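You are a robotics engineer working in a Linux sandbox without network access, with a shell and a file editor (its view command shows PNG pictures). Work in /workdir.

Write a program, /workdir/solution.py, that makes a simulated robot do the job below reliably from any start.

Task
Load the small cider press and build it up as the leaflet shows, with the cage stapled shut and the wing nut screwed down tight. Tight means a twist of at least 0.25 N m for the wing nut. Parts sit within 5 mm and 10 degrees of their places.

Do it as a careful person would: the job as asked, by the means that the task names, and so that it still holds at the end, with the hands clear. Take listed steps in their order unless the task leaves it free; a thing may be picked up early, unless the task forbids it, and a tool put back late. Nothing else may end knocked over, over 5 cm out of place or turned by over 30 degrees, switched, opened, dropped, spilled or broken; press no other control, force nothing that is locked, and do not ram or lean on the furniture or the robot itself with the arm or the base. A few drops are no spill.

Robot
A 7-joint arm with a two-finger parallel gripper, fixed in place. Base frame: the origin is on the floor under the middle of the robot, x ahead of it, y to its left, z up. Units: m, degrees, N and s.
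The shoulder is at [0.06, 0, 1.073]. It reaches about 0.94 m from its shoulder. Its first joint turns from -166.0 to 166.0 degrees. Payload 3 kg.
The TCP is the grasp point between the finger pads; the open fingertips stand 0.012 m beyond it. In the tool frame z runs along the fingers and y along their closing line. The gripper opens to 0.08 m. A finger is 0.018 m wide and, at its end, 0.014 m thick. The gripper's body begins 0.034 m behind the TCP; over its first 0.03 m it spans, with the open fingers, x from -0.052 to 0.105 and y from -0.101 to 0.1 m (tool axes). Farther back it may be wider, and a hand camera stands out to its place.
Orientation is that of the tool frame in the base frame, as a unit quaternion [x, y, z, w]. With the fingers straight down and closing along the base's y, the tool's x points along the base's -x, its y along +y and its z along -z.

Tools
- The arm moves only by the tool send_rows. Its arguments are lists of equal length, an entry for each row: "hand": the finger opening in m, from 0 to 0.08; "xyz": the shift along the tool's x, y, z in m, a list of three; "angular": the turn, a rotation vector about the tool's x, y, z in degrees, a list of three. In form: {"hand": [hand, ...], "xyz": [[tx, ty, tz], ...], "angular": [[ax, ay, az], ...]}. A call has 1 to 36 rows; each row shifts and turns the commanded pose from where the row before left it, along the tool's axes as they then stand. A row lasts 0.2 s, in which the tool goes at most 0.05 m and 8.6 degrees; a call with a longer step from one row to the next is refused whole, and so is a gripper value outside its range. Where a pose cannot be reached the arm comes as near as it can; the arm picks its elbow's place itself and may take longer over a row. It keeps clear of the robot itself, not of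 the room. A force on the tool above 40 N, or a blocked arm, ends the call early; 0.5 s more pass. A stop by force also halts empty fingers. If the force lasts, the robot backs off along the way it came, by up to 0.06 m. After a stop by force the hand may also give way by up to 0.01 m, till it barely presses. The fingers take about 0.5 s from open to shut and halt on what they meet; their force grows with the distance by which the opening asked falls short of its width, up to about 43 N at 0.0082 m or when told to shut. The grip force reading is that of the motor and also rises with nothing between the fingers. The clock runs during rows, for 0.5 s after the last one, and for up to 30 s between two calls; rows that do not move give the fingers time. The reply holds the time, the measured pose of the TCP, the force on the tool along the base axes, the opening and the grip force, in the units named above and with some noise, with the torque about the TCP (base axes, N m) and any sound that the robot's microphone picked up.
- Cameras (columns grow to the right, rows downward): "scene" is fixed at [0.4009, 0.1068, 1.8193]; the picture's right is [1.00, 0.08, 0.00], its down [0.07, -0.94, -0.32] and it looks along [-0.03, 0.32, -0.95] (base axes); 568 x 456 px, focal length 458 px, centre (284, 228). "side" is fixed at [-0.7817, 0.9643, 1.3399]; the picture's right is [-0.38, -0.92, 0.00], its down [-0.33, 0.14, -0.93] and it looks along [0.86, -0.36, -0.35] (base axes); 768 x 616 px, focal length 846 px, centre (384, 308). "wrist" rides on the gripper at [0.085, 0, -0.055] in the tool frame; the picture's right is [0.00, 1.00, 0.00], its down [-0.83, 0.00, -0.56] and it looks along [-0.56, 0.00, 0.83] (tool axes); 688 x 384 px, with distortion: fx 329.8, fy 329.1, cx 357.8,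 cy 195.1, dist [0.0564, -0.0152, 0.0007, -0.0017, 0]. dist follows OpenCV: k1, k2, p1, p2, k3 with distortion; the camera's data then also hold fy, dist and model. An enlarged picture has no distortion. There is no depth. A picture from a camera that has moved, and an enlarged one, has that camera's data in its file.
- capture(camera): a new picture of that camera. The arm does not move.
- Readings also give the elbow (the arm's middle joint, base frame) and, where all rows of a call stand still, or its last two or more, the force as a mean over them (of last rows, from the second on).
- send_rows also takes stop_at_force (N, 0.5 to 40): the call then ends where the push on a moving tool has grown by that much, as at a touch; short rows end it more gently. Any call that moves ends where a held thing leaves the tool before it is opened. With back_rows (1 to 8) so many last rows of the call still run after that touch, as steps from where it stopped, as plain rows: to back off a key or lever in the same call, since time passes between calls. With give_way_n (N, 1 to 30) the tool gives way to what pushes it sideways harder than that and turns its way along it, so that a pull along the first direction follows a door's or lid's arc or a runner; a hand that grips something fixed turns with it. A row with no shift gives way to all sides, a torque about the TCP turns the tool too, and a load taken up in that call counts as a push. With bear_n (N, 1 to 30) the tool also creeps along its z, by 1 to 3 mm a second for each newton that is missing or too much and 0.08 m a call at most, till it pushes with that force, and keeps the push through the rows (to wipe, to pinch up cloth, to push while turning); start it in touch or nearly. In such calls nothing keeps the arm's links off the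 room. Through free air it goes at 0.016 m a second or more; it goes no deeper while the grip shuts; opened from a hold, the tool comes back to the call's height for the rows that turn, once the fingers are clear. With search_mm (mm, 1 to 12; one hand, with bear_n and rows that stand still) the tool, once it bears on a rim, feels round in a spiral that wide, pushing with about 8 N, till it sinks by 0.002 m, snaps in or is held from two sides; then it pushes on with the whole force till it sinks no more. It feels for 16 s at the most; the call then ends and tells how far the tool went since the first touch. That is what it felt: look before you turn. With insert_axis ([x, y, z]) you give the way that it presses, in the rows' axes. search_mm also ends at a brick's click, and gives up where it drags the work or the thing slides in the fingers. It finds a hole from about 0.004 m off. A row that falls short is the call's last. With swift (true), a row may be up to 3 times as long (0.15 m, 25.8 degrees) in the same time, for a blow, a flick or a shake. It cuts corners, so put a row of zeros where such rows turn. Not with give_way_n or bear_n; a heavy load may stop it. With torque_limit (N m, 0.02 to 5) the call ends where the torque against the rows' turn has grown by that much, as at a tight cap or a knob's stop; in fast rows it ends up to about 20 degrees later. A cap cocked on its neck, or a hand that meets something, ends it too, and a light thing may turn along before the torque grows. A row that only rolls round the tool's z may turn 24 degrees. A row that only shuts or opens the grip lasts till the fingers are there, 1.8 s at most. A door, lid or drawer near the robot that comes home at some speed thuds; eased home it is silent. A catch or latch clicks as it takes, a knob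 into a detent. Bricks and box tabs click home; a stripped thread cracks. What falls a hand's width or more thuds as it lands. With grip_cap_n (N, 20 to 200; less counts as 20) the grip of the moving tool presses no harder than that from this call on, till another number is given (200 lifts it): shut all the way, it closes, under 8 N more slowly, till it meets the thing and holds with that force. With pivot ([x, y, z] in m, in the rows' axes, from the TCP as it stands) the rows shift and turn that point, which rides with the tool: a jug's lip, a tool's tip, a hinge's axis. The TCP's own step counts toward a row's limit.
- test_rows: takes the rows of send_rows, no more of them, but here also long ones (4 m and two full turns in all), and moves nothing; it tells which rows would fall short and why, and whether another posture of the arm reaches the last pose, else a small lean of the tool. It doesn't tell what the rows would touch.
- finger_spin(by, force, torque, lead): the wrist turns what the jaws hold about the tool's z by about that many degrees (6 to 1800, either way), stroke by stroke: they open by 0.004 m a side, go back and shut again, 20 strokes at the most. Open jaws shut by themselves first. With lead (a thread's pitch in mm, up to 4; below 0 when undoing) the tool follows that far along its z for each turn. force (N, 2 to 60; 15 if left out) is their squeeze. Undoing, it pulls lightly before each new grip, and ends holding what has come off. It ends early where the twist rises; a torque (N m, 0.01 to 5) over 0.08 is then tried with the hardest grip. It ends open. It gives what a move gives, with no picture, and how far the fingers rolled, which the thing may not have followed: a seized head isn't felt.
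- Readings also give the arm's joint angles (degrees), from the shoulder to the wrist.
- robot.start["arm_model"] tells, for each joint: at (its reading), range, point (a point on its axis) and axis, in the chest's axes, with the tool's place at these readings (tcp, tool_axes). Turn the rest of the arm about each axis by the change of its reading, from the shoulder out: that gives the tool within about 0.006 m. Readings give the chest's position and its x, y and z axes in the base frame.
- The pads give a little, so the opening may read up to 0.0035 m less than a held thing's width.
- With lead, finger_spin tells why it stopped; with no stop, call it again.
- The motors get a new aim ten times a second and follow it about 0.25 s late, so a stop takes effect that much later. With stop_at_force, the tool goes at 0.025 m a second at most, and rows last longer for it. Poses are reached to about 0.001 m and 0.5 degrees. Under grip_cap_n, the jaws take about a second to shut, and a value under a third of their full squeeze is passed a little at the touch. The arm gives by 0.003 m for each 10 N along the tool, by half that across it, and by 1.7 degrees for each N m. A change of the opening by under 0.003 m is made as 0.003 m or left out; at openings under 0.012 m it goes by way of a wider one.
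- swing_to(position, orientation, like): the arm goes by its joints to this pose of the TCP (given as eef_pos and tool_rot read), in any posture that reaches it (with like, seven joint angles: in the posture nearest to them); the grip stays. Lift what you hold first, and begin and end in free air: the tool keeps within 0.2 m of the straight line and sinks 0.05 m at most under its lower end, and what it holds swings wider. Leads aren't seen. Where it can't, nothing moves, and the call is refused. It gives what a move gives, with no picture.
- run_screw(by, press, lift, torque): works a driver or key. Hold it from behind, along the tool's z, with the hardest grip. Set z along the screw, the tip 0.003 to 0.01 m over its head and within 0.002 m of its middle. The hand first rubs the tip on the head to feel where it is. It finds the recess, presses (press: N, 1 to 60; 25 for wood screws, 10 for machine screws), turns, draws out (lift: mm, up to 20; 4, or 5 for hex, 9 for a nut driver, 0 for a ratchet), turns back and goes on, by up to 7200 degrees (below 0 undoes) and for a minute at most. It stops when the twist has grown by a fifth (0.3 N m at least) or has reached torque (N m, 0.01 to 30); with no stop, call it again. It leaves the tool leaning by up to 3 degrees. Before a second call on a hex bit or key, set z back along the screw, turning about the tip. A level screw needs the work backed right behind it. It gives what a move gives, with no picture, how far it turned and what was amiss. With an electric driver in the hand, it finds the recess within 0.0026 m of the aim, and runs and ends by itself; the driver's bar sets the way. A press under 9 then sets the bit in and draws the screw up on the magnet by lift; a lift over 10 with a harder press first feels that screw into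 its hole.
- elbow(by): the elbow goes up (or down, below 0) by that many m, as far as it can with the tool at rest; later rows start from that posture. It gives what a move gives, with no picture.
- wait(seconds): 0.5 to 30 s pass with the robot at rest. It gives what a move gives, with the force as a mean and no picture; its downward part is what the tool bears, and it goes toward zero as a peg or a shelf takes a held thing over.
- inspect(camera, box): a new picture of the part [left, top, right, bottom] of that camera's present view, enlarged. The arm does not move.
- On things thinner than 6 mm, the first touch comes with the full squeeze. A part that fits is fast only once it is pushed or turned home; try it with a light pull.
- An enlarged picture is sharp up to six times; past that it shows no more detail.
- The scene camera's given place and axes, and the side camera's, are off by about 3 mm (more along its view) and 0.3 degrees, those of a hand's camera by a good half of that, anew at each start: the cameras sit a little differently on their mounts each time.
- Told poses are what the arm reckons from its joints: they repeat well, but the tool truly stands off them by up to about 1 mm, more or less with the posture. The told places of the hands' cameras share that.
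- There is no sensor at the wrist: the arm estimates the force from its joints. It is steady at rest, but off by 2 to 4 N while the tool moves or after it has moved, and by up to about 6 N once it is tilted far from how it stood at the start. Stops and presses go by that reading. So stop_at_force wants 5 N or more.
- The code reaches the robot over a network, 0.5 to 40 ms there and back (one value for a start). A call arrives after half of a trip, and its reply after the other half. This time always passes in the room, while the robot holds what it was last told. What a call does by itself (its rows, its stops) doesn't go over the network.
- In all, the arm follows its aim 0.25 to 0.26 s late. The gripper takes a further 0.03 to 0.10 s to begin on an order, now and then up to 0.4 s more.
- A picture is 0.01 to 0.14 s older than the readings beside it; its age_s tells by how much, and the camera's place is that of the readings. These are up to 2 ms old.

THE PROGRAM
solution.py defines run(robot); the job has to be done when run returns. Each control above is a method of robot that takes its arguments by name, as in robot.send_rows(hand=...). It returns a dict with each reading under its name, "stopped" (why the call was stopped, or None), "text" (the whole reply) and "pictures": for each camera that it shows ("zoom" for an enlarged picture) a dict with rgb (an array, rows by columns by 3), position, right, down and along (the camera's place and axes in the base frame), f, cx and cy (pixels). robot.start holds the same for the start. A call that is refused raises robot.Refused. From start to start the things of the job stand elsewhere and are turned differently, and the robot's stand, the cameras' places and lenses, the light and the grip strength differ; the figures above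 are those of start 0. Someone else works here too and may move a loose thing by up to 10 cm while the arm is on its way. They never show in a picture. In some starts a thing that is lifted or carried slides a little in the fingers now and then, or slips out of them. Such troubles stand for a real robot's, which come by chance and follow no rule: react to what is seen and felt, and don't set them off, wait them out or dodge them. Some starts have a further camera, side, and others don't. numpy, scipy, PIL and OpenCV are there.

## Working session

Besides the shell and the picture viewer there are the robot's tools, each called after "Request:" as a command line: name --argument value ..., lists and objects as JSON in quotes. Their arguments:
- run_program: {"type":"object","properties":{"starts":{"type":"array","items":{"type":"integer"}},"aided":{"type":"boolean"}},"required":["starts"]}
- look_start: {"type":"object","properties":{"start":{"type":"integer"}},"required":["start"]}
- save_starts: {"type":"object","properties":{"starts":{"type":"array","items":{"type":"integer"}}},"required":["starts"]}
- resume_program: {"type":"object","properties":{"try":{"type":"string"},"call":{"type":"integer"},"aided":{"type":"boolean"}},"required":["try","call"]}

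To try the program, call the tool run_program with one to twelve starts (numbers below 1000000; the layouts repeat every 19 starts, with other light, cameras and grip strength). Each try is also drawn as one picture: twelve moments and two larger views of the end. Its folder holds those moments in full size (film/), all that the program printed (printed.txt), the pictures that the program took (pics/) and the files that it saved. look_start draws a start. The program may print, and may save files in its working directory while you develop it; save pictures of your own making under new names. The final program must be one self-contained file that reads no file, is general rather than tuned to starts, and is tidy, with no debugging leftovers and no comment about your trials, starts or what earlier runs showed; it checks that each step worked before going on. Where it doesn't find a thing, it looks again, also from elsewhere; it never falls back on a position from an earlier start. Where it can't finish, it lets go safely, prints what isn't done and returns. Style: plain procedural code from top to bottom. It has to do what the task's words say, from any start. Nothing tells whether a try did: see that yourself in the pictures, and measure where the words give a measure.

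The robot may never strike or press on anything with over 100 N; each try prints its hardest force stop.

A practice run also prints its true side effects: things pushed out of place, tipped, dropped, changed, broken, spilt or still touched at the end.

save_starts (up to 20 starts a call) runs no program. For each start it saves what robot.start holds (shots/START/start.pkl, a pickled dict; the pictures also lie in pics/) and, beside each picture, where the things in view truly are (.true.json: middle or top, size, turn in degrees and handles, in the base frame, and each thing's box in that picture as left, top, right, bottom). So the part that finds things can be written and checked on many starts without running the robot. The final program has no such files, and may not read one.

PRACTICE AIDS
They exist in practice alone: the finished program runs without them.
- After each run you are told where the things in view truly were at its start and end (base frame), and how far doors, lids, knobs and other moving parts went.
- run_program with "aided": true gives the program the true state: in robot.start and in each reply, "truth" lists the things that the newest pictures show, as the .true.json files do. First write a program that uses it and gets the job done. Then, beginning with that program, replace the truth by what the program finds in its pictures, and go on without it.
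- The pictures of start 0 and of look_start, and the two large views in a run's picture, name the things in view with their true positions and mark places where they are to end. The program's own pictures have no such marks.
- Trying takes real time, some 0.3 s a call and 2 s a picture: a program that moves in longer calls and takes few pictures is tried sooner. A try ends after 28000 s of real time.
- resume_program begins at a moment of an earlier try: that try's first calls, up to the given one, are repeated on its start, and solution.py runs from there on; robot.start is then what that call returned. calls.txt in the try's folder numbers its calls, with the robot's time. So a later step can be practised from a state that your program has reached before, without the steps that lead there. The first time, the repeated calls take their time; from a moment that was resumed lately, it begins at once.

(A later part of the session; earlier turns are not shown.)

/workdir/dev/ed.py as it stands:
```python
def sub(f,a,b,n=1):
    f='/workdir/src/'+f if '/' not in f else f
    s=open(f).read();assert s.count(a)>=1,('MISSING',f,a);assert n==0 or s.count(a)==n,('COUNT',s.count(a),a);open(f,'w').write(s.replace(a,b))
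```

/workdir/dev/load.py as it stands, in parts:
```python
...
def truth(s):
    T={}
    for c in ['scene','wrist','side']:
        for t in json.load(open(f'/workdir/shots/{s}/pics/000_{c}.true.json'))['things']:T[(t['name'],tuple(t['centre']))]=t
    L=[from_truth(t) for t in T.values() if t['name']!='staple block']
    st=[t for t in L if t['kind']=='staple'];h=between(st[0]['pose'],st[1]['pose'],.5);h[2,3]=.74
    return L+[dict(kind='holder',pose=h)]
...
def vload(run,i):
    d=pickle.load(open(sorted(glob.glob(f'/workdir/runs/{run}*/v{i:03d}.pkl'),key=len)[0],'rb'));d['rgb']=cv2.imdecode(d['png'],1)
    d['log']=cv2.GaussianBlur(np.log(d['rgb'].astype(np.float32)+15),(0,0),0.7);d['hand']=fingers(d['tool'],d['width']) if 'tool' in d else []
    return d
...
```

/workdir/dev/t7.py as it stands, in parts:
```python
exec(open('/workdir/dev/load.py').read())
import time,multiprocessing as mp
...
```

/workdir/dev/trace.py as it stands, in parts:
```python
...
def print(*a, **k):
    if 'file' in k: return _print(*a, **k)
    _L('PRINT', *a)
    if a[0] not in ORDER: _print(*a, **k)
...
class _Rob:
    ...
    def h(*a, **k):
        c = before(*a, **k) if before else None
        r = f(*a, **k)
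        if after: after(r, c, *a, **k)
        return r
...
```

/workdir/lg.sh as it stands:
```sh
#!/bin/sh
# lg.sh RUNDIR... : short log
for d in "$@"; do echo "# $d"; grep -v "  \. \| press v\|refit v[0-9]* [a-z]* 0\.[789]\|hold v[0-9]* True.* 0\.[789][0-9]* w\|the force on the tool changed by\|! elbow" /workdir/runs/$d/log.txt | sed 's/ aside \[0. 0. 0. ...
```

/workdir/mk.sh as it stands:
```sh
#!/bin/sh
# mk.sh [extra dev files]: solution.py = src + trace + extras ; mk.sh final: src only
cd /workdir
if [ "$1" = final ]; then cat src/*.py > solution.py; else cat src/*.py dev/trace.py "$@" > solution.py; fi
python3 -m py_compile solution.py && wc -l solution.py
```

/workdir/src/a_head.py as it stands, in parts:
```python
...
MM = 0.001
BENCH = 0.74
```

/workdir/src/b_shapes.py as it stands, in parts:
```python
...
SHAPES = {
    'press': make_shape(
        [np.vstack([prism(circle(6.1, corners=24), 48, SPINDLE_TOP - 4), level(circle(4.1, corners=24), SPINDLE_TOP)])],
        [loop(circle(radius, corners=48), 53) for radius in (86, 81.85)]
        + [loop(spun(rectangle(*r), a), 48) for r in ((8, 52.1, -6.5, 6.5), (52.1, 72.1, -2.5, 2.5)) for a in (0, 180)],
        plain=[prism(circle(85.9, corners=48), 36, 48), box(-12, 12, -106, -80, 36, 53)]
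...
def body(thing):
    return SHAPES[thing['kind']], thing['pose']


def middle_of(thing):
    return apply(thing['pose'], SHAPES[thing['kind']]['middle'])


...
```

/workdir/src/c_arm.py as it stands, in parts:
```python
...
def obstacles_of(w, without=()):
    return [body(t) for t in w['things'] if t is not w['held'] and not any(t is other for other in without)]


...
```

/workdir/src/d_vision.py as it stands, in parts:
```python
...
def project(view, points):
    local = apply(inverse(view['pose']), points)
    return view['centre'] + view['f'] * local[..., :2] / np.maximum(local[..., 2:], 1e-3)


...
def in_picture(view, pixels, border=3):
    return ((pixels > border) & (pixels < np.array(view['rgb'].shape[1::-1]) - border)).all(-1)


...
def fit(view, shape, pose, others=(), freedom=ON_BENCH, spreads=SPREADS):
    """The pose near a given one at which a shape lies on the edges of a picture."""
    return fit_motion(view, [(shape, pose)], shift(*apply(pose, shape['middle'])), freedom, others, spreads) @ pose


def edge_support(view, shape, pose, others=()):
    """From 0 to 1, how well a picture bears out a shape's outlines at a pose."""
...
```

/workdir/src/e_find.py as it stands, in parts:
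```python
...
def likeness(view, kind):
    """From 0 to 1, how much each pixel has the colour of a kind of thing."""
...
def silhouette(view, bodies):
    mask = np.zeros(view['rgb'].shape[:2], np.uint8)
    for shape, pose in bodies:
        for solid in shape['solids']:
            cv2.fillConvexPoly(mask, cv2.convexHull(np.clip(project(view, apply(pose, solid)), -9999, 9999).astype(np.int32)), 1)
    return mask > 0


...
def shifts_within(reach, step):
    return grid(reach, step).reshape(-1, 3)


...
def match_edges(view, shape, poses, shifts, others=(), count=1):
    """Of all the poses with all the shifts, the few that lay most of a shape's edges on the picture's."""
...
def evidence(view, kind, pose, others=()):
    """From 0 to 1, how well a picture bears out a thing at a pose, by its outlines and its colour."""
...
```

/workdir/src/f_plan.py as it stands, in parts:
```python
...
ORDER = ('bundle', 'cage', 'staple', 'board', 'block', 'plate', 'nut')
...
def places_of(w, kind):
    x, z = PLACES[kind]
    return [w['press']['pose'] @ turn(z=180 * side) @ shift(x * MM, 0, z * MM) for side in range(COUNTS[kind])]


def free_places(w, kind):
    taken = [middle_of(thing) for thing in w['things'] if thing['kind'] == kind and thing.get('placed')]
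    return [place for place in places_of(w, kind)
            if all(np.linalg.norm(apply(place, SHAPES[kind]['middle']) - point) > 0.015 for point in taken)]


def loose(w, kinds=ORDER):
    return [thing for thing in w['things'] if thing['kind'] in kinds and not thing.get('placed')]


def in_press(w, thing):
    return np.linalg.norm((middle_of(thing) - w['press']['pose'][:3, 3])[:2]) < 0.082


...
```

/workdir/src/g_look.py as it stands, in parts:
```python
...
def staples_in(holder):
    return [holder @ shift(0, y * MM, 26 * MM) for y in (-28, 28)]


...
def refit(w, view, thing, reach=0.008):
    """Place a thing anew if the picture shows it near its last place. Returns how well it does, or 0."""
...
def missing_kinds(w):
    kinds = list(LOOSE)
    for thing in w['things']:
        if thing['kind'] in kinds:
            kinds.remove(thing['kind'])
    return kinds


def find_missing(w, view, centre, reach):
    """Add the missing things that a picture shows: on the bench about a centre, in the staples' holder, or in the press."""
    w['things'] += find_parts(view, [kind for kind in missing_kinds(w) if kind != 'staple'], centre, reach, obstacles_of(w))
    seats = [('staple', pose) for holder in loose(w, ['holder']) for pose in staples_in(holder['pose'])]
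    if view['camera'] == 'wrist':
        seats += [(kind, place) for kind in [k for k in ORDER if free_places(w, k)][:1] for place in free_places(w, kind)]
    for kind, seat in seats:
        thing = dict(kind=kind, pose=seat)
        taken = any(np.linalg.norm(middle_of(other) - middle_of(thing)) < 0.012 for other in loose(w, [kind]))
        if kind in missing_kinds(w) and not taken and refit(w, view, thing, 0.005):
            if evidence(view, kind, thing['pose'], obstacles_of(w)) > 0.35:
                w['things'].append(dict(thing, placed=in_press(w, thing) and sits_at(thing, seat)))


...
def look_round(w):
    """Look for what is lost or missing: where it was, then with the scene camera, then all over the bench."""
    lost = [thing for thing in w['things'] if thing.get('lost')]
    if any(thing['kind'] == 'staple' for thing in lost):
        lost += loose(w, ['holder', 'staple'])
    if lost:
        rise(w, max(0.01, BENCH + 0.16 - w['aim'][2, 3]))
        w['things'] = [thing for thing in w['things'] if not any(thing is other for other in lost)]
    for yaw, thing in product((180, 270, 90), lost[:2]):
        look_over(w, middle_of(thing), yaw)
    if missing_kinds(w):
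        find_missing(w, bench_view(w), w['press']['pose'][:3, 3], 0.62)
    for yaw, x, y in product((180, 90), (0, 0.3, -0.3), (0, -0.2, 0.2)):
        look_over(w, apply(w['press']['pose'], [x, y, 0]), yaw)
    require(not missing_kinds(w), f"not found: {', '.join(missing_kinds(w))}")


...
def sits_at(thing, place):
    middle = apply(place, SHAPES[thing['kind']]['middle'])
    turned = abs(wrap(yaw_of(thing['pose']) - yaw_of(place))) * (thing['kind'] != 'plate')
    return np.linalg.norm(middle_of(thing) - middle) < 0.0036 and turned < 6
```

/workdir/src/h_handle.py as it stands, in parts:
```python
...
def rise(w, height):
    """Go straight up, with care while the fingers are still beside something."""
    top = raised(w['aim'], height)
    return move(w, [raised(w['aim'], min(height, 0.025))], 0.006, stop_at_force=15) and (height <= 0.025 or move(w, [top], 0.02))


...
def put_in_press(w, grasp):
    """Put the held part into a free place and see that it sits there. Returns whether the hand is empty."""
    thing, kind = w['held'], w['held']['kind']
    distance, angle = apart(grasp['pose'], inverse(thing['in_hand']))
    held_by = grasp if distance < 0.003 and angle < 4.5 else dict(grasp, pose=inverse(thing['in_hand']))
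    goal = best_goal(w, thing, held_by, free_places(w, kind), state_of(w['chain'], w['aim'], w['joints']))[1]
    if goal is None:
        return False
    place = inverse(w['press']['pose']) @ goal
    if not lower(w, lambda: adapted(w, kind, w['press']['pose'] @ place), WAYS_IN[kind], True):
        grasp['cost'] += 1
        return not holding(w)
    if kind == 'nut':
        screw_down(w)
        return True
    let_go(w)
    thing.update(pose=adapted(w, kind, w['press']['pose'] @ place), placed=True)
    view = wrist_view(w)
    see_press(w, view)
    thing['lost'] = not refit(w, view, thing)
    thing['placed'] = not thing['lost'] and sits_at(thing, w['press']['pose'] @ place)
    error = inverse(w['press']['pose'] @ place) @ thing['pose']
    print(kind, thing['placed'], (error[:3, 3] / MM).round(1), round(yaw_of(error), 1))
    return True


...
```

Request:
run_program --starts '[1,2,3,4]'

```text
start 1: the program ran to its end; ended at 100 s after 65 calls; force stops 0; side effects: none; picture: runs/021_start1/film.png
truly, at the start (base frame, m): pulp bundle middle [0.225, 0.404, 0.771], turned -103.0 degrees; cage half middle [0.422, 0.578, 0.786], turned -115.0 degrees; cage staple middle [0.242, 0.671, 0.767], turned -34.0 degrees; half-moon board middle [0.19, 0.557, 0.758], turned 147.0 degrees; press block middle [0.024, 0.582, 0.75], turned -25.0 degrees; pulp bundle middle [0.622, 0.013, 0.771], turned 94.0 degrees; cage half middle [0.638, 0.357, 0.786], turned 105.0 degrees; cage staple middle [0.274, 0.717, 0.767], turned -34.0 degrees; half-moon board middle [0.383, 0.268, 0.758], turned 79.0 degrees; press block middle [0.818, 0.196, 0.75], turned 74.0 degrees; pressure plate middle [0.438, 0.121, 0.75], turned 20.0 degrees;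 wing nut middle [0.546, 0.167, 0.755], turned 75.0 degrees
truly, at the end (base frame, m): pulp bundle middle [0.225, 0.404, 0.771], turned -103.0 degrees; cage half middle [0.422, 0.578, 0.786], turned -115.0 degrees; cage staple middle [0.242, 0.671, 0.767], turned -34.0 degrees; half-moon board middle [0.19, 0.557, 0.758], turned 147.0 degrees; press block middle [0.024, 0.582, 0.75], turned -25.0 degrees; pulp bundle middle [0.622, 0.013, 0.771], turned 94.0 degrees; cage half middle [0.638, 0.357, 0.786], turned 105.0 degrees; cage staple middle [0.274, 0.717, 0.767], turned -34.0 degrees; half-moon board middle [0.383, 0.268, 0.758], turned 79.0 degrees; press block middle [0.818, 0.196, 0.75], turned 74.0 degrees; pressure plate middle [0.438, 0.121, 0.75], turned 20.0 degrees; wing nut middle [0.546, 0.167, 0.755], turned 75.0 degrees; staple block middle [0.258, 0.694, 0.753], turned -34.0 degrees
Not done: not found: staple, staple. Still to be fitted: bundle, cage, staple, board, block, plate, nut.

start 2: the program ran to its end; ended at 94 s after 66 calls; force stops 0; side effects: none; picture: runs/021_start2/film.png
truly, at the start (base frame, m): pulp bundle middle [0.92, 0.022, 0.771], turned -30.0 degrees; cage half middle [0.729, -0.381, 0.786], turned -39.0 degrees; cage staple middle [0.847, -0.078, 0.767], turned -136.0 degrees; half-moon board middle [0.691, -0.155, 0.758], turned -2.0 degrees; press block middle [0.755, -0.026, 0.75], turned 40.0 degrees; pulp bundle middle [0.338, -0.57, 0.771], turned 134.0 degrees; cage half middle [0.565, -0.533, 0.786], turned -31.0 degrees; cage staple middle [0.886, -0.118, 0.767], turned -136.0 degrees; half-moon board middle [0.414, -0.446, 0.758], turned -4.0 degrees; press block middle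 [0.428, -0.205, 0.75], turned 117.0 degrees; pressure plate middle [0.207, -0.603, 0.75], turned 154.0 degrees; wing nut middle [0.395, -0.317, 0.755], turned -174.0 degrees
truly, at the end (base frame, m): pulp bundle middle [0.92, 0.022, 0.771], turned -30.0 degrees; cage half middle [0.729, -0.381, 0.786], turned -39.0 degrees; cage staple middle [0.847, -0.078, 0.767], turned -136.0 degrees; half-moon board middle [0.691, -0.155, 0.758], turned -2.0 degrees; press block middle [0.755, -0.026, 0.75], turned 40.0 degrees; pulp bundle middle [0.338, -0.57, 0.771], turned 134.0 degrees; cage half middle [0.565, -0.533, 0.786], turned -31.0 degrees; cage staple middle [0.886, -0.118, 0.767], turned -136.0 degrees; half-moon board middle [0.414, -0.446, 0.758], turned -4.0 degrees; press block middle [0.428, -0.205, 0.75], turned 117.0 degrees; pressure plate middle [0.207, -0.603, 0.75], turned 154.0 degrees; wing nut middle [0.395, -0.317, 0.755], turned -174.0 degrees; staple block middle [0.866, -0.098, 0.753], turned -136.0 degrees
Not done: not found: staple, staple. Still to be fitted: bundle, cage, staple, board, block, plate, nut.

start 3: the program ran to its end; ended at 98 s after 66 calls; force stops 0; side effects: none; picture: runs/021_start3/film.png
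truly, at the start (base frame, m): pulp bundle middle [0.399, 0.218, 0.771], turned -14.0 degrees; cage half middle [0.47, 0.591, 0.786], turned 173.0 degrees; cage staple middle [0.22, 0.505, 0.767], turned -32.0 degrees; half-moon board middle [0.355, 0.74, 0.758], turned -59.0 degrees; press block middle [0.116, 0.565, 0.75], turned 39.0 degrees; pulp bundle middle [0.607, 0.145, 0.771], turned -115.0 degrees; cage half middle [0.762, 0.279, 0.786], turned -123.0 degrees; cage staple middle [0.25, 0.552, 0.767], turned -32.0 degrees; half-moon board middle [0.627, 0.447, 0.758], turned -2.0 degrees; press block middle [0.57, 0.274, 0.75], turned -169.0 degrees; pressure plate middle [0.795, 0.136, 0.75], turned 83.0 degrees; wing nut middle [0.66, 0.049, 0.755], turned -6.0 degrees; staple block middle [0.235, 0.529, 0.753], turned -32.0 degrees
truly, at the end (base frame, m): pulp bundle middle [0.399, 0.218, 0.771], turned -14.0 degrees; cage half middle [0.47, 0.591, 0.786], turned 173.0 degrees; cage staple middle [0.22, 0.505, 0.767], turned -32.0 degrees; half-moon board middle [0.355, 0.74, 0.758], turned -59.0 degrees; press block middle [0.116, 0.565, 0.75], turned 39.0 degrees; pulp bundle middle [0.607, 0.145, 0.771], turned -115.0 degrees; cage half middle [0.762, 0.279, 0.786], turned -123.0 degrees; cage staple middle [0.25, 0.552, 0.767], turned -32.0 degrees; half-moon board middle [0.627, 0.447, 0.758], turned -2.0 degrees; press block middle [0.57, 0.274, 0.75], turned -169.0 degrees; pressure plate middle [0.795, 0.136, 0.75], turned 83.0 degrees; wing nut middle [0.66, 0.049, 0.755], turned -6.0 degrees; staple block middle [0.235, 0.529, 0.753], turned -32.0 degrees
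Not done: not found: staple, staple. Still to be fitted: bundle, cage, staple, board, block, plate, nut.

start 4: the program ran to its end; ended at 92 s after 66 calls; force stops 0; side effects: none; picture: runs/021_start4/film.png
truly, at the start (base frame, m): pulp bundle middle [0.036, 0.595, 0.771], turned 132.0 degrees; cage half middle [0.337, 0.651, 0.786], turned 148.0 degrees; cage staple middle [0.163, 0.577, 0.767], turned -25.0 degrees; half-moon board middle [0.449, 0.558, 0.758], turned 62.0 degrees; press block middle [0.209, 0.454, 0.75], turned -78.0 degrees; pulp bundle middle [0.328, 0.292, 0.771], turned 115.0 degrees; cage half middle [0.596, 0.353, 0.786], turned 127.0 degrees; cage staple middle [0.187, 0.628, 0.767], turned -25.0 degrees; half-moon board middle [0.639, 0.017, 0.758], turned -154.0 degrees; press block middle [0.481, 0.167, 0.75], turned 177.0 degrees; pressure plate middle [0.748, 0.075, 0.75], turned 44.0 degrees; wing nut middle [0.713, 0.234, 0.755], turned 108.0 degrees
truly, at the end (base frame, m): pulp bundle middle [0.036, 0.595, 0.771], turned 132.0 degrees; cage half middle [0.337, 0.651, 0.786], turned 148.0 degrees; cage staple middle [0.163, 0.577, 0.767], turned -25.0 degrees; half-moon board middle [0.449, 0.558, 0.758], turned 62.0 degrees; press block middle [0.209, 0.454, 0.75], turned -78.0 degrees; pulp bundle middle [0.328, 0.292, 0.771], turned 115.0 degrees; cage half middle [0.596, 0.353, 0.786], turned 127.0 degrees; cage staple middle [0.187, 0.628, 0.767], turned -25.0 degrees; half-moon board middle [0.639, 0.017, 0.758], turned -154.0 degrees; press block middle [0.481, 0.167, 0.75], turned 177.0 degrees; pressure plate middle [0.748, 0.075, 0.75], turned 44.0 degrees; wing nut middle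 [0.713, 0.234, 0.755], turned 108.0 degrees; staple block middle [0.175, 0.602, 0.753], turned -25.0 degrees; leaflet middle [0.624, 0.7, 0.873], turned -44.0 degrees
Not done: not found: staple, staple. Still to be fitted: bundle, cage, staple, board, block, plate, nut.
```

```bash
cd /workdir && export OMP_NUM_THREADS=1 OPENBLAS_NUM_THREADS=1; grep "refit\|found" runs/021_start1/log.txt | head -8 | cut -c1-150; cat > /tmp/t.py <<'EOF'
exec(open('/workdir/dev/load.py').read())
import os
for s in (1,2,3,4):
  T=truth(s)
  for i in range(1,12):
    try: v=vload(f'021_start{s}',i)
    except: break
    for t in T:
        if t['kind']=='staple':
            O=[body(o) for o in T if o is not t]; sh=SHAPES['staple']
            p=match_edges(v,sh,[t['pose']],shifts_within(0.005,MM),O)
            if not p: continue
            p=fit(v,sh,p[0],O)
            whole=silhouette(v,[(sh,p)]); seen=whole&~silhouette(v,O+v['hand'])
            likeness(v,'staple'); head=silhouette(v,[(dict(solids=sh['solids'][:1]),p)])
            print(s,i,v['camera'],round(edge_support(v,sh,p,O),2),whole.sum(),seen.sum(),likeness(v,'staple')[head].mean().round(2),np.median(v['tones'][head],axis=0).round(2))
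EOF
python3 /tmp/t.py | head -50
```

```text
[10 45s] refit v1 staple 0.87 [-0.1  0.8  0. ] [0.  0.  3.3]
[10 45s] refit v1 staple 0.86 [0.1 0.4 0. ] [0.  0.  1.3]
[26 72s] refit v5 staple 0.87 [-0.   0.7  0. ] [0.  0.  3.8]
[26 73s] refit v5 staple 0.86 [0.1 0.4 0. ] [0.  0.  1.3]
[26 73s] found v5 []
[28 77s] refit v6 staple 0.93 [ 3.2 -2.1  0. ] [-0.  -0.   2.2]
[28 77s] refit v6 staple 0.9 [ 3.3 -1.8  0. ] [-0.   0.   1.6]
[28 77s] found v6 []
1 1 scene 0.77 439 0 0.5 [0.04 0.67 0.4 ]
1 1 scene 0.52 473 0 0.35 [0.04 0.59 0.31]
1 5 scene 0.86 470 0 0.52 [0.04 0.66 0.41]
1 5 scene 0.76 458 5 0.48 [0.03 0.61 0.47]
1 6 wrist 0.9 478 0 0.04 [ 0.14  0.77 -0.41]
1 6 wrist 0.93 904 59 0.04 [ 0.13  0.83 -0.32]
2 1 scene 0.88 523 0 0.53 [-0.05  0.48  0.38]
2 1 scene 0.54 523 0 0.45 [-0.04  0.48  0.36]
2 5 scene 0.64 526 0 0.33 [0.03 0.36 0.17]
2 5 scene 0.73 537 0 0.51 [-0.04  0.52  0.35]
3 1 scene 0.48 394 0 0.26 [0.08 0.23 0.01]
3 1 scene 0.64 358 0 0.02 [0.06 0.12 0.04]
3 5 scene 0.93 390 0 0.58 [-0.04  0.44  0.4 ]
3 5 scene 0.82 392 0 0.56 [-0.02  0.5   0.36]
3 6 wrist 0.0 286 0 0.03 [ 0.12  0.55 -0.6 ]
3 6 wrist 0.83 506 0 0.12 [0.11 0.8  0.05]
3 7 wrist 0.85 1175 78 0.46 [0.   0.66 0.32]
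3 7 wrist 0.85 906 70 0.29 [0.05 0.73 0.22]
4 1 scene 0.43 372 0 0.2 [0.04 0.19 0.17]
4 1 scene 0.53 385 0 0.06 [0.02 0.13 0.23]
4 5 scene 0.86 372 0 0.61 [-0.03  0.51  0.38]
4 5 scene 0.78 366 0 0.52 [-0.04  0.5   0.43]
4 7 wrist 0.89 1101 90 0.32 [0.09 0.71 0.09]
4 7 wrist 0.0 84 0 nan [nan nan nan]/tmp/t.py:16: RuntimeWarning: Mean of empty slice.
  print(s,i,v['camera'],round(edge_support(v,sh,p,O),2),whole.sum(),seen.sum(),likeness(v,'staple')[head].mean().round(2),np.median(v['tones'][head],axis=0).round(2))
numpy/_core/_methods.py:144: RuntimeWarning: invalid value encountered in divide
  ret = ret.dtype.type(ret / rcount)
numpy/_core/fromnumeric.py:3860: RuntimeWarning: Mean of empty slice.
  return _methods._mean(a, axis=axis, dtype=dtype,
numpy/_core/_methods.py:136: RuntimeWarning: invalid value encountered in divide
  ret = um.true_divide(
```

```bash
cd /workdir && export OMP_NUM_THREADS=1 OPENBLAS_NUM_THREADS=1; cat > /tmp/t.py <<'EOF'
exec(open('/workdir/dev/load.py').read())
from collections import defaultdict
R=defaultdict(list)
for run in ('015_start13','015_start1'):
  for i in range(2,66):
    try: v=vload(run,i)
    except: break
    things=v['things']; w=dict(things=things,held=things[v['held'][0]] if v['held'] else None,press=things[0],tool=v['tool'],width=v['width'],opening=v['width'])
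    if w['held']: continue
    seats=[('staple',p,'h') for h in loose(w,['holder']) for p in staples_in(h['pose'])]
    cur=[k for k in ORDER if free_places(w,k)][0]
    seats+=[(k,p,'p') for k in ORDER[max(0,ORDER.index(cur)-1):ORDER.index(cur)+1] for p in places_of(w,k)]
    for kind,seat,tag in seats:
        t=dict(kind=kind,pose=seat)
        if not in_picture(v,project(v,middle_of(t)),20): continue
        occ=[o for o in things if o['kind']==kind and np.linalg.norm(middle_of(o)-middle_of(t))<0.012]
        w2=dict(w,things=[o for o in things if not any(o is x for x in occ)])
        m=refit(w2,v,t,0.005)
        R[kind,tag,bool(occ)].append(round(m,2))
for k in sorted(R): print(k,sorted(R[k]))
EOF
python3 /tmp/t.py | head -50
```

```text
('block', 'p', False) [0, 0, 0, 0, 0.45, 0.45]
('block', 'p', True) [0.83, 0.83, 0.84, 0.84, 0.92, 0.92]
('board', 'p', False) [0, 0, 0.46, 0.46, 0.54, 0.54]
('board', 'p', True) [0.69, 0.69, 0.7, 0.7, 0.76, 0.76, 0.82, 0.82]
('bundle', 'p', False) [0, 0, 0, 0, 0, 0, 0, 0, 0, 0.46, 0.5, 0.5, 0.51, 0.56]
('bundle', 'p', True) [0.68, 0.71, 0.71, 0.73, 0.74, 0.75, 0.76, 0.8, 0.83, 0.83, 0.84, 0.84, 0.87, 0.87, 0.88, 0.88, 0.93]
('cage', 'p', False) [0, 0, 0, 0, 0, 0, 0, 0, 0, 0]
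('cage', 'p', True) [0.76, 0.77, 0.78, 0.8, 0.8, 0.81, 0.81, 0.87]
('nut', 'p', False) [0, 0]
('plate', 'p', False) [0, 0]
('plate', 'p', True) [0.76, 0.76]
('staple', 'h', False) [0, 0, 0, 0, 0, 0, 0, 0, 0, 0, 0.45, 0.45]
('staple', 'h', True) [0, 0, 0.74, 0.74, 0.75, 0.81, 0.82, 0.82, 0.83, 0.85, 0.85, 0.85, 0.85, 0.85, 0.85, 0.86, 0.88, 0.88, 0.88, 0.89, 0.9, 0.91]
('staple', 'p', False) [0.5, 0.5, 0.56, 0.59]
('staple', 'p', True) [0.77, 0.77, 0.78, 0.78, 0.78, 0.87]
```

```bash
cd /workdir && python3 - <<'EOF'
exec(open('/workdir/dev/ed.py').read())
sub('g_look.py','''not taken and refit(w, view, thing, 0.005):
            if evidence(view, kind, thing['pose'], obstacles_of(w)) > 0.35:
                w['things'].append(dict(thing, placed=in_press(w, thing) and sits_at(thing, seat)))''','''not taken and refit(w, view, thing, 0.005) > 0.65:
            w['things'].append(dict(thing, placed=in_press(w, thing) and sits_at(thing, seat)))''')
sub('g_look.py','''    if any(thing['kind'] == 'staple' for thing in lost):
        lost += loose(w, ['holder', 'staple'])
    if lost:
        rise(w, max(0.01, BENCH + 0.16 - w['aim'][2, 3]))
        w['things'] = [thing for thing in w['things'] if not any(thing is other for other in lost)]
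''','''    if 'staple' in missing_kinds(w) + [thing['kind'] for thing in lost]:
        lost += loose(w, ['holder']) + loose(w, ['staple'])
    rise(w, max(0.01, BENCH + 0.16 - w['aim'][2, 3]))
    w['things'] = [thing for thing in w['things'] if not any(thing is other for other in lost)]
''')
sub('h_handle.py',"thing['lost'] = not refit(w, view, thing)\n","thing['lost'] = refit(w, view, thing) < 0.6\n")
EOF
./mk.sh
```

```text
1773 solution.py
```

Request:
run_program --starts '[1,2,3,4]'

```text
start 1: the program ran to its end; ended at 651 s after 393 calls; force stops 1, the hardest at 40 N; side effects: none; picture: runs/022_start1/film.png
truly, at the start (base frame, m): pulp bundle middle [0.225, 0.404, 0.771], turned -103.0 degrees; cage half middle [0.422, 0.578, 0.786], turned -115.0 degrees; cage staple middle [0.242, 0.671, 0.767], turned -34.0 degrees; half-moon board middle [0.19, 0.557, 0.758], turned 147.0 degrees; press block middle [0.024, 0.582, 0.75], turned -25.0 degrees; pulp bundle middle [0.622, 0.013, 0.771], turned 94.0 degrees; cage half middle [0.638, 0.357, 0.786], turned 105.0 degrees; cage staple middle [0.274, 0.717, 0.767], turned -34.0 degrees; half-moon board middle [0.383, 0.268, 0.758], turned 79.0 degrees; press block middle [0.818, 0.196, 0.75], turned 74.0 degrees; pressure plate middle [0.438, 0.121, 0.75], turned 20.0 degrees; wing nut middle [0.546, 0.167, 0.755], turned 75.0 degrees
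truly, at the end (base frame, m): pulp bundle middle [0.448, 0.447, 0.815], turned -45.0 degrees; cage half middle [0.449, 0.45, 0.83], turned -45.0 degrees; cage staple middle [0.371, 0.478, 0.871], turned -44.0 degrees; half-moon board middle [0.403, 0.403, 0.864], turned 135.0 degrees; press block middle [0.412, 0.438, 0.888], turned -46.0 degrees; pulp bundle middle [0.401, 0.402, 0.815], turned 136.0 degrees; cage half middle [0.4, 0.4, 0.83], turned 136.0 degrees; cage staple middle [0.479, 0.372, 0.871], turned -45.0 degrees; half-moon board middle [0.447, 0.446, 0.864], turned -45.0 degrees; press block middle [0.439, 0.411, 0.888], turned 133.0 degrees; pressure plate middle [0.425, 0.425, 0.908], turned 29.0 degrees; wing nut middle [0.424, 0.424, 0.934], turned 65.0 degrees; leaflet middle [0.704, 0.634, 0.873], turned -47.0 degrees; staple block middle [0.258, 0.694, 0.753], turned -34.0 degrees
The press is built up and the wing nut is tight.

start 2: the program ran to its end; ended at 326 s after 170 calls; force stops 0; side effects: none; picture: runs/022_start2/film.png
truly, at the start (base frame, m): pulp bundle middle [0.92, 0.022, 0.771], turned -30.0 degrees; cage half middle [0.729, -0.381, 0.786], turned -39.0 degrees; cage staple middle [0.847, -0.078, 0.767], turned -136.0 degrees; half-moon board middle [0.691, -0.155, 0.758], turned -2.0 degrees; press block middle [0.755, -0.026, 0.75], turned 40.0 degrees; pulp bundle middle [0.338, -0.57, 0.771], turned 134.0 degrees; cage half middle [0.565, -0.533, 0.786], turned -31.0 degrees; cage staple middle [0.886, -0.118, 0.767], turned -136.0 degrees; half-moon board middle [0.414, -0.446, 0.758], turned -4.0 degrees; press block middle [0.428, -0.205, 0.75], turned 117.0 degrees; pressure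 plate middle [0.207, -0.603, 0.75], turned 154.0 degrees; wing nut middle [0.395, -0.317, 0.755], turned -174.0 degrees
truly, at the end (base frame, m): pulp bundle middle [0.588, -0.375, 0.815], turned -135.0 degrees; cage half middle [0.591, -0.377, 0.83], turned -135.0 degrees; cage staple middle [0.514, -0.407, 0.871], turned -135.0 degrees; half-moon board middle [0.691, -0.155, 0.758], turned -2.0 degrees; press block middle [0.755, -0.026, 0.75], turned 40.0 degrees; pulp bundle middle [0.544, -0.331, 0.815], turned 45.0 degrees; cage half middle [0.542, -0.33, 0.83], turned 45.0 degrees; cage staple middle [0.886, -0.118, 0.767], turned -137.0 degrees; half-moon board middle [0.414, -0.446, 0.758], turned -4.0 degrees; press block middle [0.428, -0.205, 0.75], turned 117.0 degrees; pressure plate middle [0.207, -0.603, 0.75], turned 154.0 degrees; wing nut middle [0.395, -0.317, 0.755], turned -174.0 degrees; staple block middle [0.866, -0.097, 0.753], turned -136.0 degrees
Not done: a staple cannot be set down. Still to be fitted: staple, board, block, plate, nut.

start 3: the program ran to its end; ended at 750 s after 520 calls; force stops 0; side effects: none; picture: runs/022_start3/film.png
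truly, at the start (base frame, m): pulp bundle middle [0.399, 0.218, 0.771], turned -14.0 degrees; cage half middle [0.47, 0.591, 0.786], turned 173.0 degrees; cage staple middle [0.22, 0.505, 0.767], turned -32.0 degrees; half-moon board middle [0.355, 0.74, 0.758], turned -59.0 degrees; press block middle [0.116, 0.565, 0.75], turned 39.0 degrees; pulp bundle middle [0.607, 0.145, 0.771], turned -115.0 degrees; cage half middle [0.762, 0.279, 0.786], turned -123.0 degrees; cage staple middle [0.25, 0.552, 0.767], turned -32.0 degrees; half-moon board middle [0.627, 0.447, 0.758], turned -2.0 degrees; press block middle [0.57, 0.274, 0.75], turned -169.0 degrees; pressure plate middle [0.795, 0.136, 0.75], turned 83.0 degrees; wing nut middle [0.66, 0.049, 0.755], turned -6.0 degrees; staple block middle [0.235, 0.529, 0.753], turned -32.0 degrees
truly, at the end (base frame, m): pulp bundle middle [0.481, 0.41, 0.815], turned -45.0 degrees; cage half middle [0.435, 0.364, 0.83], turned 135.0 degrees; cage staple middle [0.408, 0.44, 0.871], turned -60.0 degrees; half-moon board middle [0.355, 0.74, 0.758], turned -59.0 degrees; press block middle [0.116, 0.565, 0.75], turned 39.0 degrees; pulp bundle middle [0.438, 0.367, 0.815], turned 135.0 degrees; cage half middle [0.49, 0.413, 0.832], turned -52.0 degrees; cage staple middle [0.512, 0.334, 0.877], turned -41.0 degrees; half-moon board middle [0.627, 0.447, 0.758], turned -2.0 degrees; press block middle [0.57, 0.274, 0.75], turned -169.0 degrees; pressure plate middle [0.795, 0.136, 0.75], turned 83.0 degrees; wing nut middle [0.66, 0.049, 0.755], turned -6.0 degrees; staple block middle [0.234, 0.528, 0.753], turned -33.0 degrees; leaflet middle [0.752, 0.599, 0.873], turned -44.0 degrees
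Not done: a staple cannot be set down. Still to be fitted: staple, board, block, plate, nut.

start 4: the program ran to its end; ended at 322 s after 176 calls; force stops 0; side effects: none; picture: runs/022_start4/film.png
truly, at the start (base frame, m): pulp bundle middle [0.036, 0.595, 0.771], turned 132.0 degrees; cage half middle [0.337, 0.651, 0.786], turned 148.0 degrees; cage staple middle [0.163, 0.577, 0.767], turned -25.0 degrees; half-moon board middle [0.449, 0.558, 0.758], turned 62.0 degrees; press block middle [0.209, 0.454, 0.75], turned -78.0 degrees; pulp bundle middle [0.328, 0.292, 0.771], turned 115.0 degrees; cage half middle [0.596, 0.353, 0.786], turned 127.0 degrees; cage staple middle [0.187, 0.628, 0.767], turned -25.0 degrees; half-moon board middle [0.639, 0.017, 0.758], turned -154.0 degrees; press block middle [0.481, 0.167, 0.75], turned 177.0 degrees; pressure plate middle [0.748, 0.075, 0.75], turned 44.0 degrees; wing nut middle [0.713, 0.234, 0.755], turned 108.0 degrees
truly, at the end (base frame, m): pulp bundle middle [0.402, 0.402, 0.815], turned 137.0 degrees; cage half middle [0.4, 0.4, 0.83], turned 135.0 degrees; cage staple middle [0.37, 0.479, 0.871], turned -45.0 degrees; half-moon board middle [0.45, 0.571, 0.758], turned 62.0 degrees; press block middle [0.209, 0.454, 0.75], turned -78.0 degrees; pulp bundle middle [0.447, 0.447, 0.815], turned -45.0 degrees; cage half middle [0.449, 0.45, 0.83], turned -45.0 degrees; cage staple middle [0.478, 0.372, 0.871], turned -45.0 degrees; half-moon board middle [0.446, 0.446, 0.864], turned -45.0 degrees; press block middle [0.481, 0.167, 0.75], turned 177.0 degrees; pressure plate middle [0.748, 0.075, 0.75], turned 44.0 degrees; wing nut middle [0.713, 0.234, 0.755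], turned 108.0 degrees; leaflet middle [0.624, 0.7, 0.873], turned -44.0 degrees; staple block middle [0.175, 0.602, 0.753], turned -25.0 degrees
Not done: a board cannot be set down. Still to be fitted: board, block, plate, nut.
```

```bash
cd /workdir
W=135 ./lg.sh 022_start1 | grep -v "nut gap" | tail -n +14; W=135 ./lg.sh 022_start2
```

```text
71 == pick cage [0.638, 0.358, 0.786] at [ 0. 61. 86.] lean 52 cost 0.8
82 hold v21 True [ 0.1 -0.2  0.1] [ 1.7  0.5 -1. ] 0.6 w 0.01
88 cage down -0.2
92 cage True [ 0.3 -0.2  0. ] 0.2
92 == pick cage [0.421, 0.577, 0.786] at [-52.  33.  86.] lean -45 cost 3.2
109 cage down -0.1
113 cage True [0.2 0.2 0. ] 0.1
113 == pick staple [0.273, 0.715, 0.767] at [ 0.  0. 16.] lean 0 cost 0.0
127 staple down 1.6
131 staple True [-0.1 -1.3  0. ] -0.1
131 == pick staple [0.242, 0.669, 0.768] at [ 0.  0. 16.] lean 9 cost 0.2
145 staple down 1.2
149 staple True [-0.   0.3  0. ] -0.5
149 == pick board [0.19, 0.556, 0.758] at [19. 25. 32.] lean 24 cost 2.5
165 board down -0.3
169 board True [ 0.  -0.9  0. ] 0.5
169 == pick board [0.383, 0.268, 0.758] at [-19.  25.  32.] lean 24 cost 4.6
187 board down 29.3
193 board down -0.1
197 board True [0.9 0.7 0. ] -0.0
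197 == pick block [0.026, 0.58, 0.75] at [  0. -38.  20.] lean 0 cost 0.8
209   ! send_rows {} ['heard: thud', 'stopped in row 17: the held thing left the tool']
209 travel failed [ 65.3   7.4  -9.6 120.3   1.6  52.2   6.1] [ 37.7  84.4 -85.3] [-0.2 -0.2 -4.1]
210 == look round ['block']
213 found v53 [('block', [0.323, 0.456, 0.75], 144, None)]
213 == pick block [0.815, 0.198, 0.75] at [ 0. 38. 20.] lean 0 cost 0.9
226 block down -0.1
230 block True [-0.8 -2.2  0. ] -1.9
230 == pick block [0.323, 0.456, 0.75] at [ 0. 38. 20.] lean 17 skew (0, 8) cost 6.9
241 == bench [0.24 0.52]
247 block down -2.7
251 == pick block [0.247, 0.525, 0.75] at [  0. -30.  20.] lean 9 cost 1.2
268 block down -0.6
272 block True [-1.  -0.3  0. ] -0.9
272 == pick plate [0.438, 0.123, 0.75] at [ 0.  0. 22.] lean 9 cost 0.5
287 plate down 1.5
291 plate True [ 0.5 -0.3  0. ] -1.8
291 == pick nut [0.545, 0.168, 0.755] at [ 0.  0. 14.] lean 0 cost 0.6
299   ! send_rows {'grip_cap_n': 200} ['stopped in row 1: the force on the tool passed its limit at 40 N (the readings are from after t
307 nut down 0.0
307 == screw
380   ! send_rows {'torque_limit': 0.45} ['stopped in row 31: the torque grew by the amount asked']
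387 tighten True 0.125
391 The press is built up and the wing nut is tight.
393 end 651.3
# 022_start2
16 survey ['pr', 'le', 'pl', 'bu', 'bu', 'ho', 'bo', 'bo', 'ca', 'ca', 'bl', 'bl', 'nu', 'st', 'st'] mount [-0.8  0.2 -2. ] [-0.1 -0.  
16 == pick bundle [0.336, -0.57, 0.771] at [-19.  30.  56.] lean 17 cost 1.9
32 bundle down 0.1
36 bundle True [0.  0.8 0. ] 0.1
36 == pick bundle [0.921, 0.022, 0.771] at [-19.  30.  56.] lean 24 cost 2.5
54 bundle down 0.9
58 bundle True [0.2 2.4 0. ] 0.4
58 == pick cage [0.564, -0.534, 0.786] at [-52.  33.  86.] lean 60 cost 3.0
69 hold v17 True [ 0.5 -0.6  0.4] [ 1.9  1.4 -0.5] 0.62 w 0.0098
74 cage down 0.2
78 cage True [-0.1 -0.2  0. ] 0.0
78 == pick cage [0.727, -0.382, 0.786] at [ 0. 61. 86.] lean 0 cost 0.5
81 refit v20 cage 0 [ 0. -0.  0.] [-0.  0. -0.]
82 == pick cage [0.788, -0.335, 0.786] at [20. 58. 86.] lean 45 cost 3.7
96 cage down 0.2
100 cage True [ 0.1 -0.3  0. ] 0.2
100 == pick staple [0.847, -0.078, 0.767] at [ 0.  0. 16.] lean -9 cost 0.4
117 staple down 1.9
121 refit v30 staple 0.67 [ 1.4 -0.5  0. ] [-0.  -0.   0.2]
121 staple True [ 1.2 -0.5  0. ] 0.6
121 == pick staple [0.886, -0.118, 0.767] at [ 0.  0. 16.] lean 45 cost 2.2
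132 == bench [ 0.89 -0.12]
137 staple down 3.5
142 staple down 3.4
148 staple down 3.4
153 staple down 3.6
159 staple down 3.5
165 staple down 3.5
166 Not done: a staple cannot be set down. Still to be fitted: staple, board, block, plate, nut.
170 end 325.5
```

```bash
cd /workdir && sed -n '/^\[121 .*== pick/,/^\[138/p' runs/022_start2/log.txt | cut -c1-190;  W=135 ./lg.sh 022_start4 | tail -n +14; sed -n '/^\[29[6-9] /p;/^\[30[01] /p' runs/022_start1/log.txt | cut -c1-190
```

```text
[121 246s] == pick staple [0.886, -0.118, 0.767] at [ 0.  0. 16.] lean 45 skew (0, 0) cost 2.2 aside [0. 0. 0.] t 226.7
[122 251s]   . 24 rows err [-0.7  0.8  0.1] 0.3 z 112.1 F [-0.5 -0.9  2.6] M [ 0.01  0.14 -0.06] w 0.032 q [-15  61   3  63  54  43  85]
[123 252s]   . 1 rows err [-0.6  2.1 -0.5] 0.3 z 111.5 F [ 0.15 -0.43  1.3 ] M [-0.01  0.05 -0.05] w 0.042 q [-15  61   4  63  54  43  85]
[124 252s] refit v31 staple 0.89 [-0.8  0.6  0. ] [-0.  -0.   0.3]
[125 254s]   . 10 rows err [-1.7  2.3 -1.2] 0.3 z 68.8 F [-1.  -0.1  1. ] M [-0.01  0.03 -0.03] w 0.042 q [-15  66   4  60  55  42  83]
[126 255s] refit v32 staple 0.86 [ 0.2 -0.   0. ] [-0. -0. -1.]
[127 256s]   . 6 rows err [-1.7  1.9 -0.9] 0.5 z 41.1 F [ 0.2 -0.7  0.7] M [0.07 0.1  0.02] w 0.042 q [-15  70   5  57  55  40  82]
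[128 257s]   . 2 rows err [-0.4  0.6  0.1] 0.2 z 42.1 F [-0.2 -0.5  0.2] M [ 0.04  0.08 -0.06] w 0.042 q [-15  70   5  57  56  40  82]
[129 258s]   . 2 rows err [-0.6  0.5 -0.2] 0.3 z 41.8 F [-0.3 -0.5  0.1] M [ 0.04  0.07 -0.07] w 0.042 q [-15  70   5  57  56  40  82]
[130 259s]   . 1 rows err [-0.6  0.5 -0.2] 0.2 z 41.8 F [-0.28 -0.56  0.15] M [ 0.05  0.07 -0.06] w 0.028 q [-15  70   5  57  56  40  82]
[131 262s]   . 7 rows err [-0.1 -0.  -0. ] 0.2 z 75.0 F [-0.7 -0.6 -0.2] M [ 0.05  0.09 -0.11] w 0.028 q [-15  66   5  61  55  40  83]
[132 262s] hold v33 True [ 2.9 -0.1 -1.6] [ 0.4 -0.9 -0.4] 0.93 w 0.028
[132 262s] == bench [ 0.89 -0.12]
[133 264s]   . 1 rows err [-0.5  0.3 -0.5] 0.2 z 68.1 F [-0.8  0.   0.6] M [-0.03  0.03 -0.03] w 0.028 q [-16  66   6  60  56  40  82]
[134 264s] hold v34 True [-0. -0. -0.] [ 0.1 -0.1  0.1] 0.93 w 0.028
[135 266s]   . 3 rows err [-0.3  0.2 -0.6] 0.3 z 62.0 F [-0.6 -1.2 -0.5] M [0.09 0.01 0.  ] w 0.028 q [-16  67   6  60  56  40  82]
[136 267s]   . 2 rows err [-0.3  0.2  0.2] 0.3 z 62.8 F [-0.4 -0.9 -0.3] M [ 0.05  0.11 -0.01] w 0.028 q [-16  67   6  59  56  41  82]
[137 271s]   ! send_rows {'stop_at_force': 8} ['stopped in row 11: the force on the tool changed by as much as was asked']
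[137 271s]   . 11 rows err [ 0.4 -0.3  6.5] 0.3 z 42.1 F [-1.3 -0.9  1.1] M [0.05 0.08 0.06] w 0.028 q [-16  71   6  56  56  40  81]
[137 271s] PRINT staple down 3.5
[138 274s]   . 6 rows err [-0.3 -0.  -0.5] 0.3 z 68.1 F [ 1.  -0.2  1.1] M [ 0.03  0.19 -0.05] w 0.028 q [-16  67   6  60  56  40  82]
93 cage down -0.2
97 cage True [-0.   0.6  0. ] 0.1
97 == pick staple [0.187, 0.628, 0.767] at [ 0.  0. 16.] lean 0 cost 0.0
112 staple down 1.2
116 staple True [ 0.3 -1.2  0. ] 0.6
116 == pick staple [0.163, 0.577, 0.768] at [ 0.  0. 16.] lean 9 cost 0.2
133 staple down 1.1
137 staple True [ 0.3 -0.3  0. ] 0.1
137 == pick board [0.639, 0.016, 0.758] at [-19.  25.  32.] lean 17 cost 2.0
140 refit v35 board 0 [-0.  0.  0.] [ 0. -0.  0.]
141 == pick board [0.566, 0.047, 0.758] at [-19.  25.  32.] lean 17 cost 2.0
158 board down 0.5
162 board True [0.5 0.4 0. ] -0.5
162 == pick board [0.449, 0.559, 0.758] at [19. 25. 32.] lean 24 cost 3.5 aside [ 3.68 19.66  0.  ]
171   ! send_rows {} ['out of reach, approached as far as the arm can: row 5 (row 5: the arm is stretched; short by 0.007 m and 0.0 deg
172 travel failed [ 53.8  82.5   8.5  24.7 -10.4  97.   -4.2] [-118.7 -172.7  104.9] [-30.1  -0.6  66.7]
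172 == bench [0.34 0.58]
172 travel failed [ 53.8  82.5   8.5  24.7 -10.4  97.   -4.2] [ -47.7 -132.    -1.1] [ 0.  -0.5  0. ]
172 Not done: a board cannot be set down. Still to be fitted: board, block, plate, nut.
172 == bench [0.34 0.58]
172 travel failed [ 53.8  82.5   8.5  24.7 -10.4  97.   -4.2] [ -47.7 -132.    -1.1] [ 0.  -0.5  0. ]
176   ! send_rows {} ['out of reach, approached as far as the arm can: row 8 (row 8: the arm is stretched; short by 0.01 m and 0.0 degr
176 end 321.8
[296 587s] refit v75 nut 0.87 [ 0.4  0.1 -0. ] [-0.  -0.   0.8]
[297 589s]   . 6 rows err [-1.  -1.  -0.3] 0.3 z 13.7 F [0.  0.4 0.2] M [-0.04  0.15  0.23] w 0.04 q [ 20  30  -1 132   1  17 -57]
[298 589s]   . 2 rows err [ 0.2 -0.2  0. ] 0.3 z 14.0 F [-0.6  0.6  0.5] M [-0.06  0.18  0.12] w 0.04 q [ 20  31  -1 132   1  17 -57]
[299 591s]   ! send_rows {'grip_cap_n': 200} ['stopped in row 1: the force on the tool passed its limit at 40 N (the readings are from after the stop)']
[299 591s]   . 1 rows err [ 0.1 -0.1  0.2] 0.4 z 14.2 F [-1.06  0.09  2.56] M [-0.03  0.09  0.1 ] w 0.0257 q [ 20  31  -1 132   1  17 -57]
[300 594s]   . 7 rows err [-0.1 -0.1 -0.2] 0.0 z 47.0 F [-0.5 -0.1 -2.3] M [-0.18  0.11 -0.11] w 0.0257 q [ 20  26  -1 134   1  21 -57]
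[301 595s] hold v76 True [0.  0.1 0. ] [-0.4  0.2 -0. ] 0.83 w 0.0257
```

```bash
cd /workdir && W=135 ./lg.sh 022_start3 | head -70
```

```text
# 022_start3
17 survey ['pr', 'le', 'pl', 'bu', 'bu', 'ho', 'bo', 'bo', 'ca', 'ca', 'bl', 'bl', 'nu', 'st', 'st'] mount [ 0.7 -0.7  1.6] [-0.1  0.1 
17 == pick bundle [0.399, 0.218, 0.771] at [19. 30. 56.] lean 17 cost 1.7
33 bundle down 0.3
37 bundle True [0.2 0.8 0. ] 0.3
37 == pick bundle [0.607, 0.146, 0.771] at [-19.  30.  56.] lean 17 cost 1.9
53 bundle down 0.3
57 bundle True [-0.5  2.7  0. ] -0.6
57 == pick cage [0.467, 0.59, 0.786] at [ 0. 61. 86.] lean 52 cost 0.9
73 cage down 0.2
77 cage True [0.2 0.1 0. ] 0.4
77 == pick cage [0.76, 0.281, 0.786] at [ 0. 61. 86.] lean 45 cost 1.8
94 cage down 1.8
98 refit v24 cage 0.67 [-0.3  3.2  0. ] [-0.  -0.   2.3]
98 cage True [-0.3  3.2  0. ] 2.3
98 == pick staple [0.249, 0.551, 0.768] at [ 0.  0. 16.] lean 0 cost 0.0
113 staple down 2.3
117 staple True [ 1.1 -3.   0. ] 1.3
117 == pick staple [0.219, 0.504, 0.768] at [ 0.  0. 16.] lean 9 cost 0.5
132 staple down 7.0
139 staple down 7.1
144 staple down 7.0
151 staple down 26.2
156 staple down 6.9
163 staple down 26.3
164 == bench [0.22 0.5 ]
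170 staple down -0.3
174 == pick staple [0.219, 0.504, 0.768] at [ 0.  0. 16.] lean 9 cost 0.5
190 staple down 6.3
197 staple down 6.3
203 staple down 6.3
210 staple down 6.2
217 staple down 6.1
223 staple down 6.1
224 == bench [0.22 0.5 ]
229 staple down 0.1
233 == pick staple [0.218, 0.503, 0.768] at [ 0.  0. 16.] lean 0 cost 0.6
248 staple down 7.5
255 staple down 7.4
261 staple down 7.5
266 staple down 7.4
273 staple down 7.6
280 staple down 7.4
281 == bench [0.22 0.5 ]
287 staple down 1.1
291 == pick staple [0.217, 0.504, 0.768] at [ 0.  0. 16.] lean 0 cost 0.7
306 staple down 7.1
311 staple down 7.2
316 staple down 7.3
323 staple down 26.7
330 staple down 26.6
336 staple down 13.0
337 == bench [0.22 0.5 ]
341 staple down 1.5
345 == pick staple [0.218, 0.503, 0.768] at [ 0.  0. 16.] lean 17 cost 0.7
359 staple down 7.1
364 staple down 3.5
371 staple down 3.1
375 staple False [-1.8 -5.2  0. ] -11.1
375 == pick staple [0.409, 0.444, 0.871] at [ 0.  0. 16.] lean 17 cost 0.9
380 refit v82 staple 0.65 [-0.7  0.6 -0. ] [ 0.  -0.  -1.9]
389 staple down 0.8
393 staple False [-4.9 -5.7  0. ] -15.0
393 == pick staple [0.412, 0.442, 0.871] at [ 0.  0. 16.] lean 45 cost 1.9
401 == pick staple [0.411, 0.442, 0.871] at [ 0.  0. 16.] lean 52 cost 1.2
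409 == pick staple [0.411, 0.442, 0.871] at [ 0.  0. 16.] lean 17 cost 1.5
414 refit v91 staple 0.65 [-0.1  0.3 -0. ] [ 0.  -0.  -0.1]
426 staple down 0.6
430 staple False [-3.  -2.2  0. ] -14.2
430 == pick staple [0.408, 0.441, 0.871] at [ 0.  0. 16.] lean 60 cost 1.5
```

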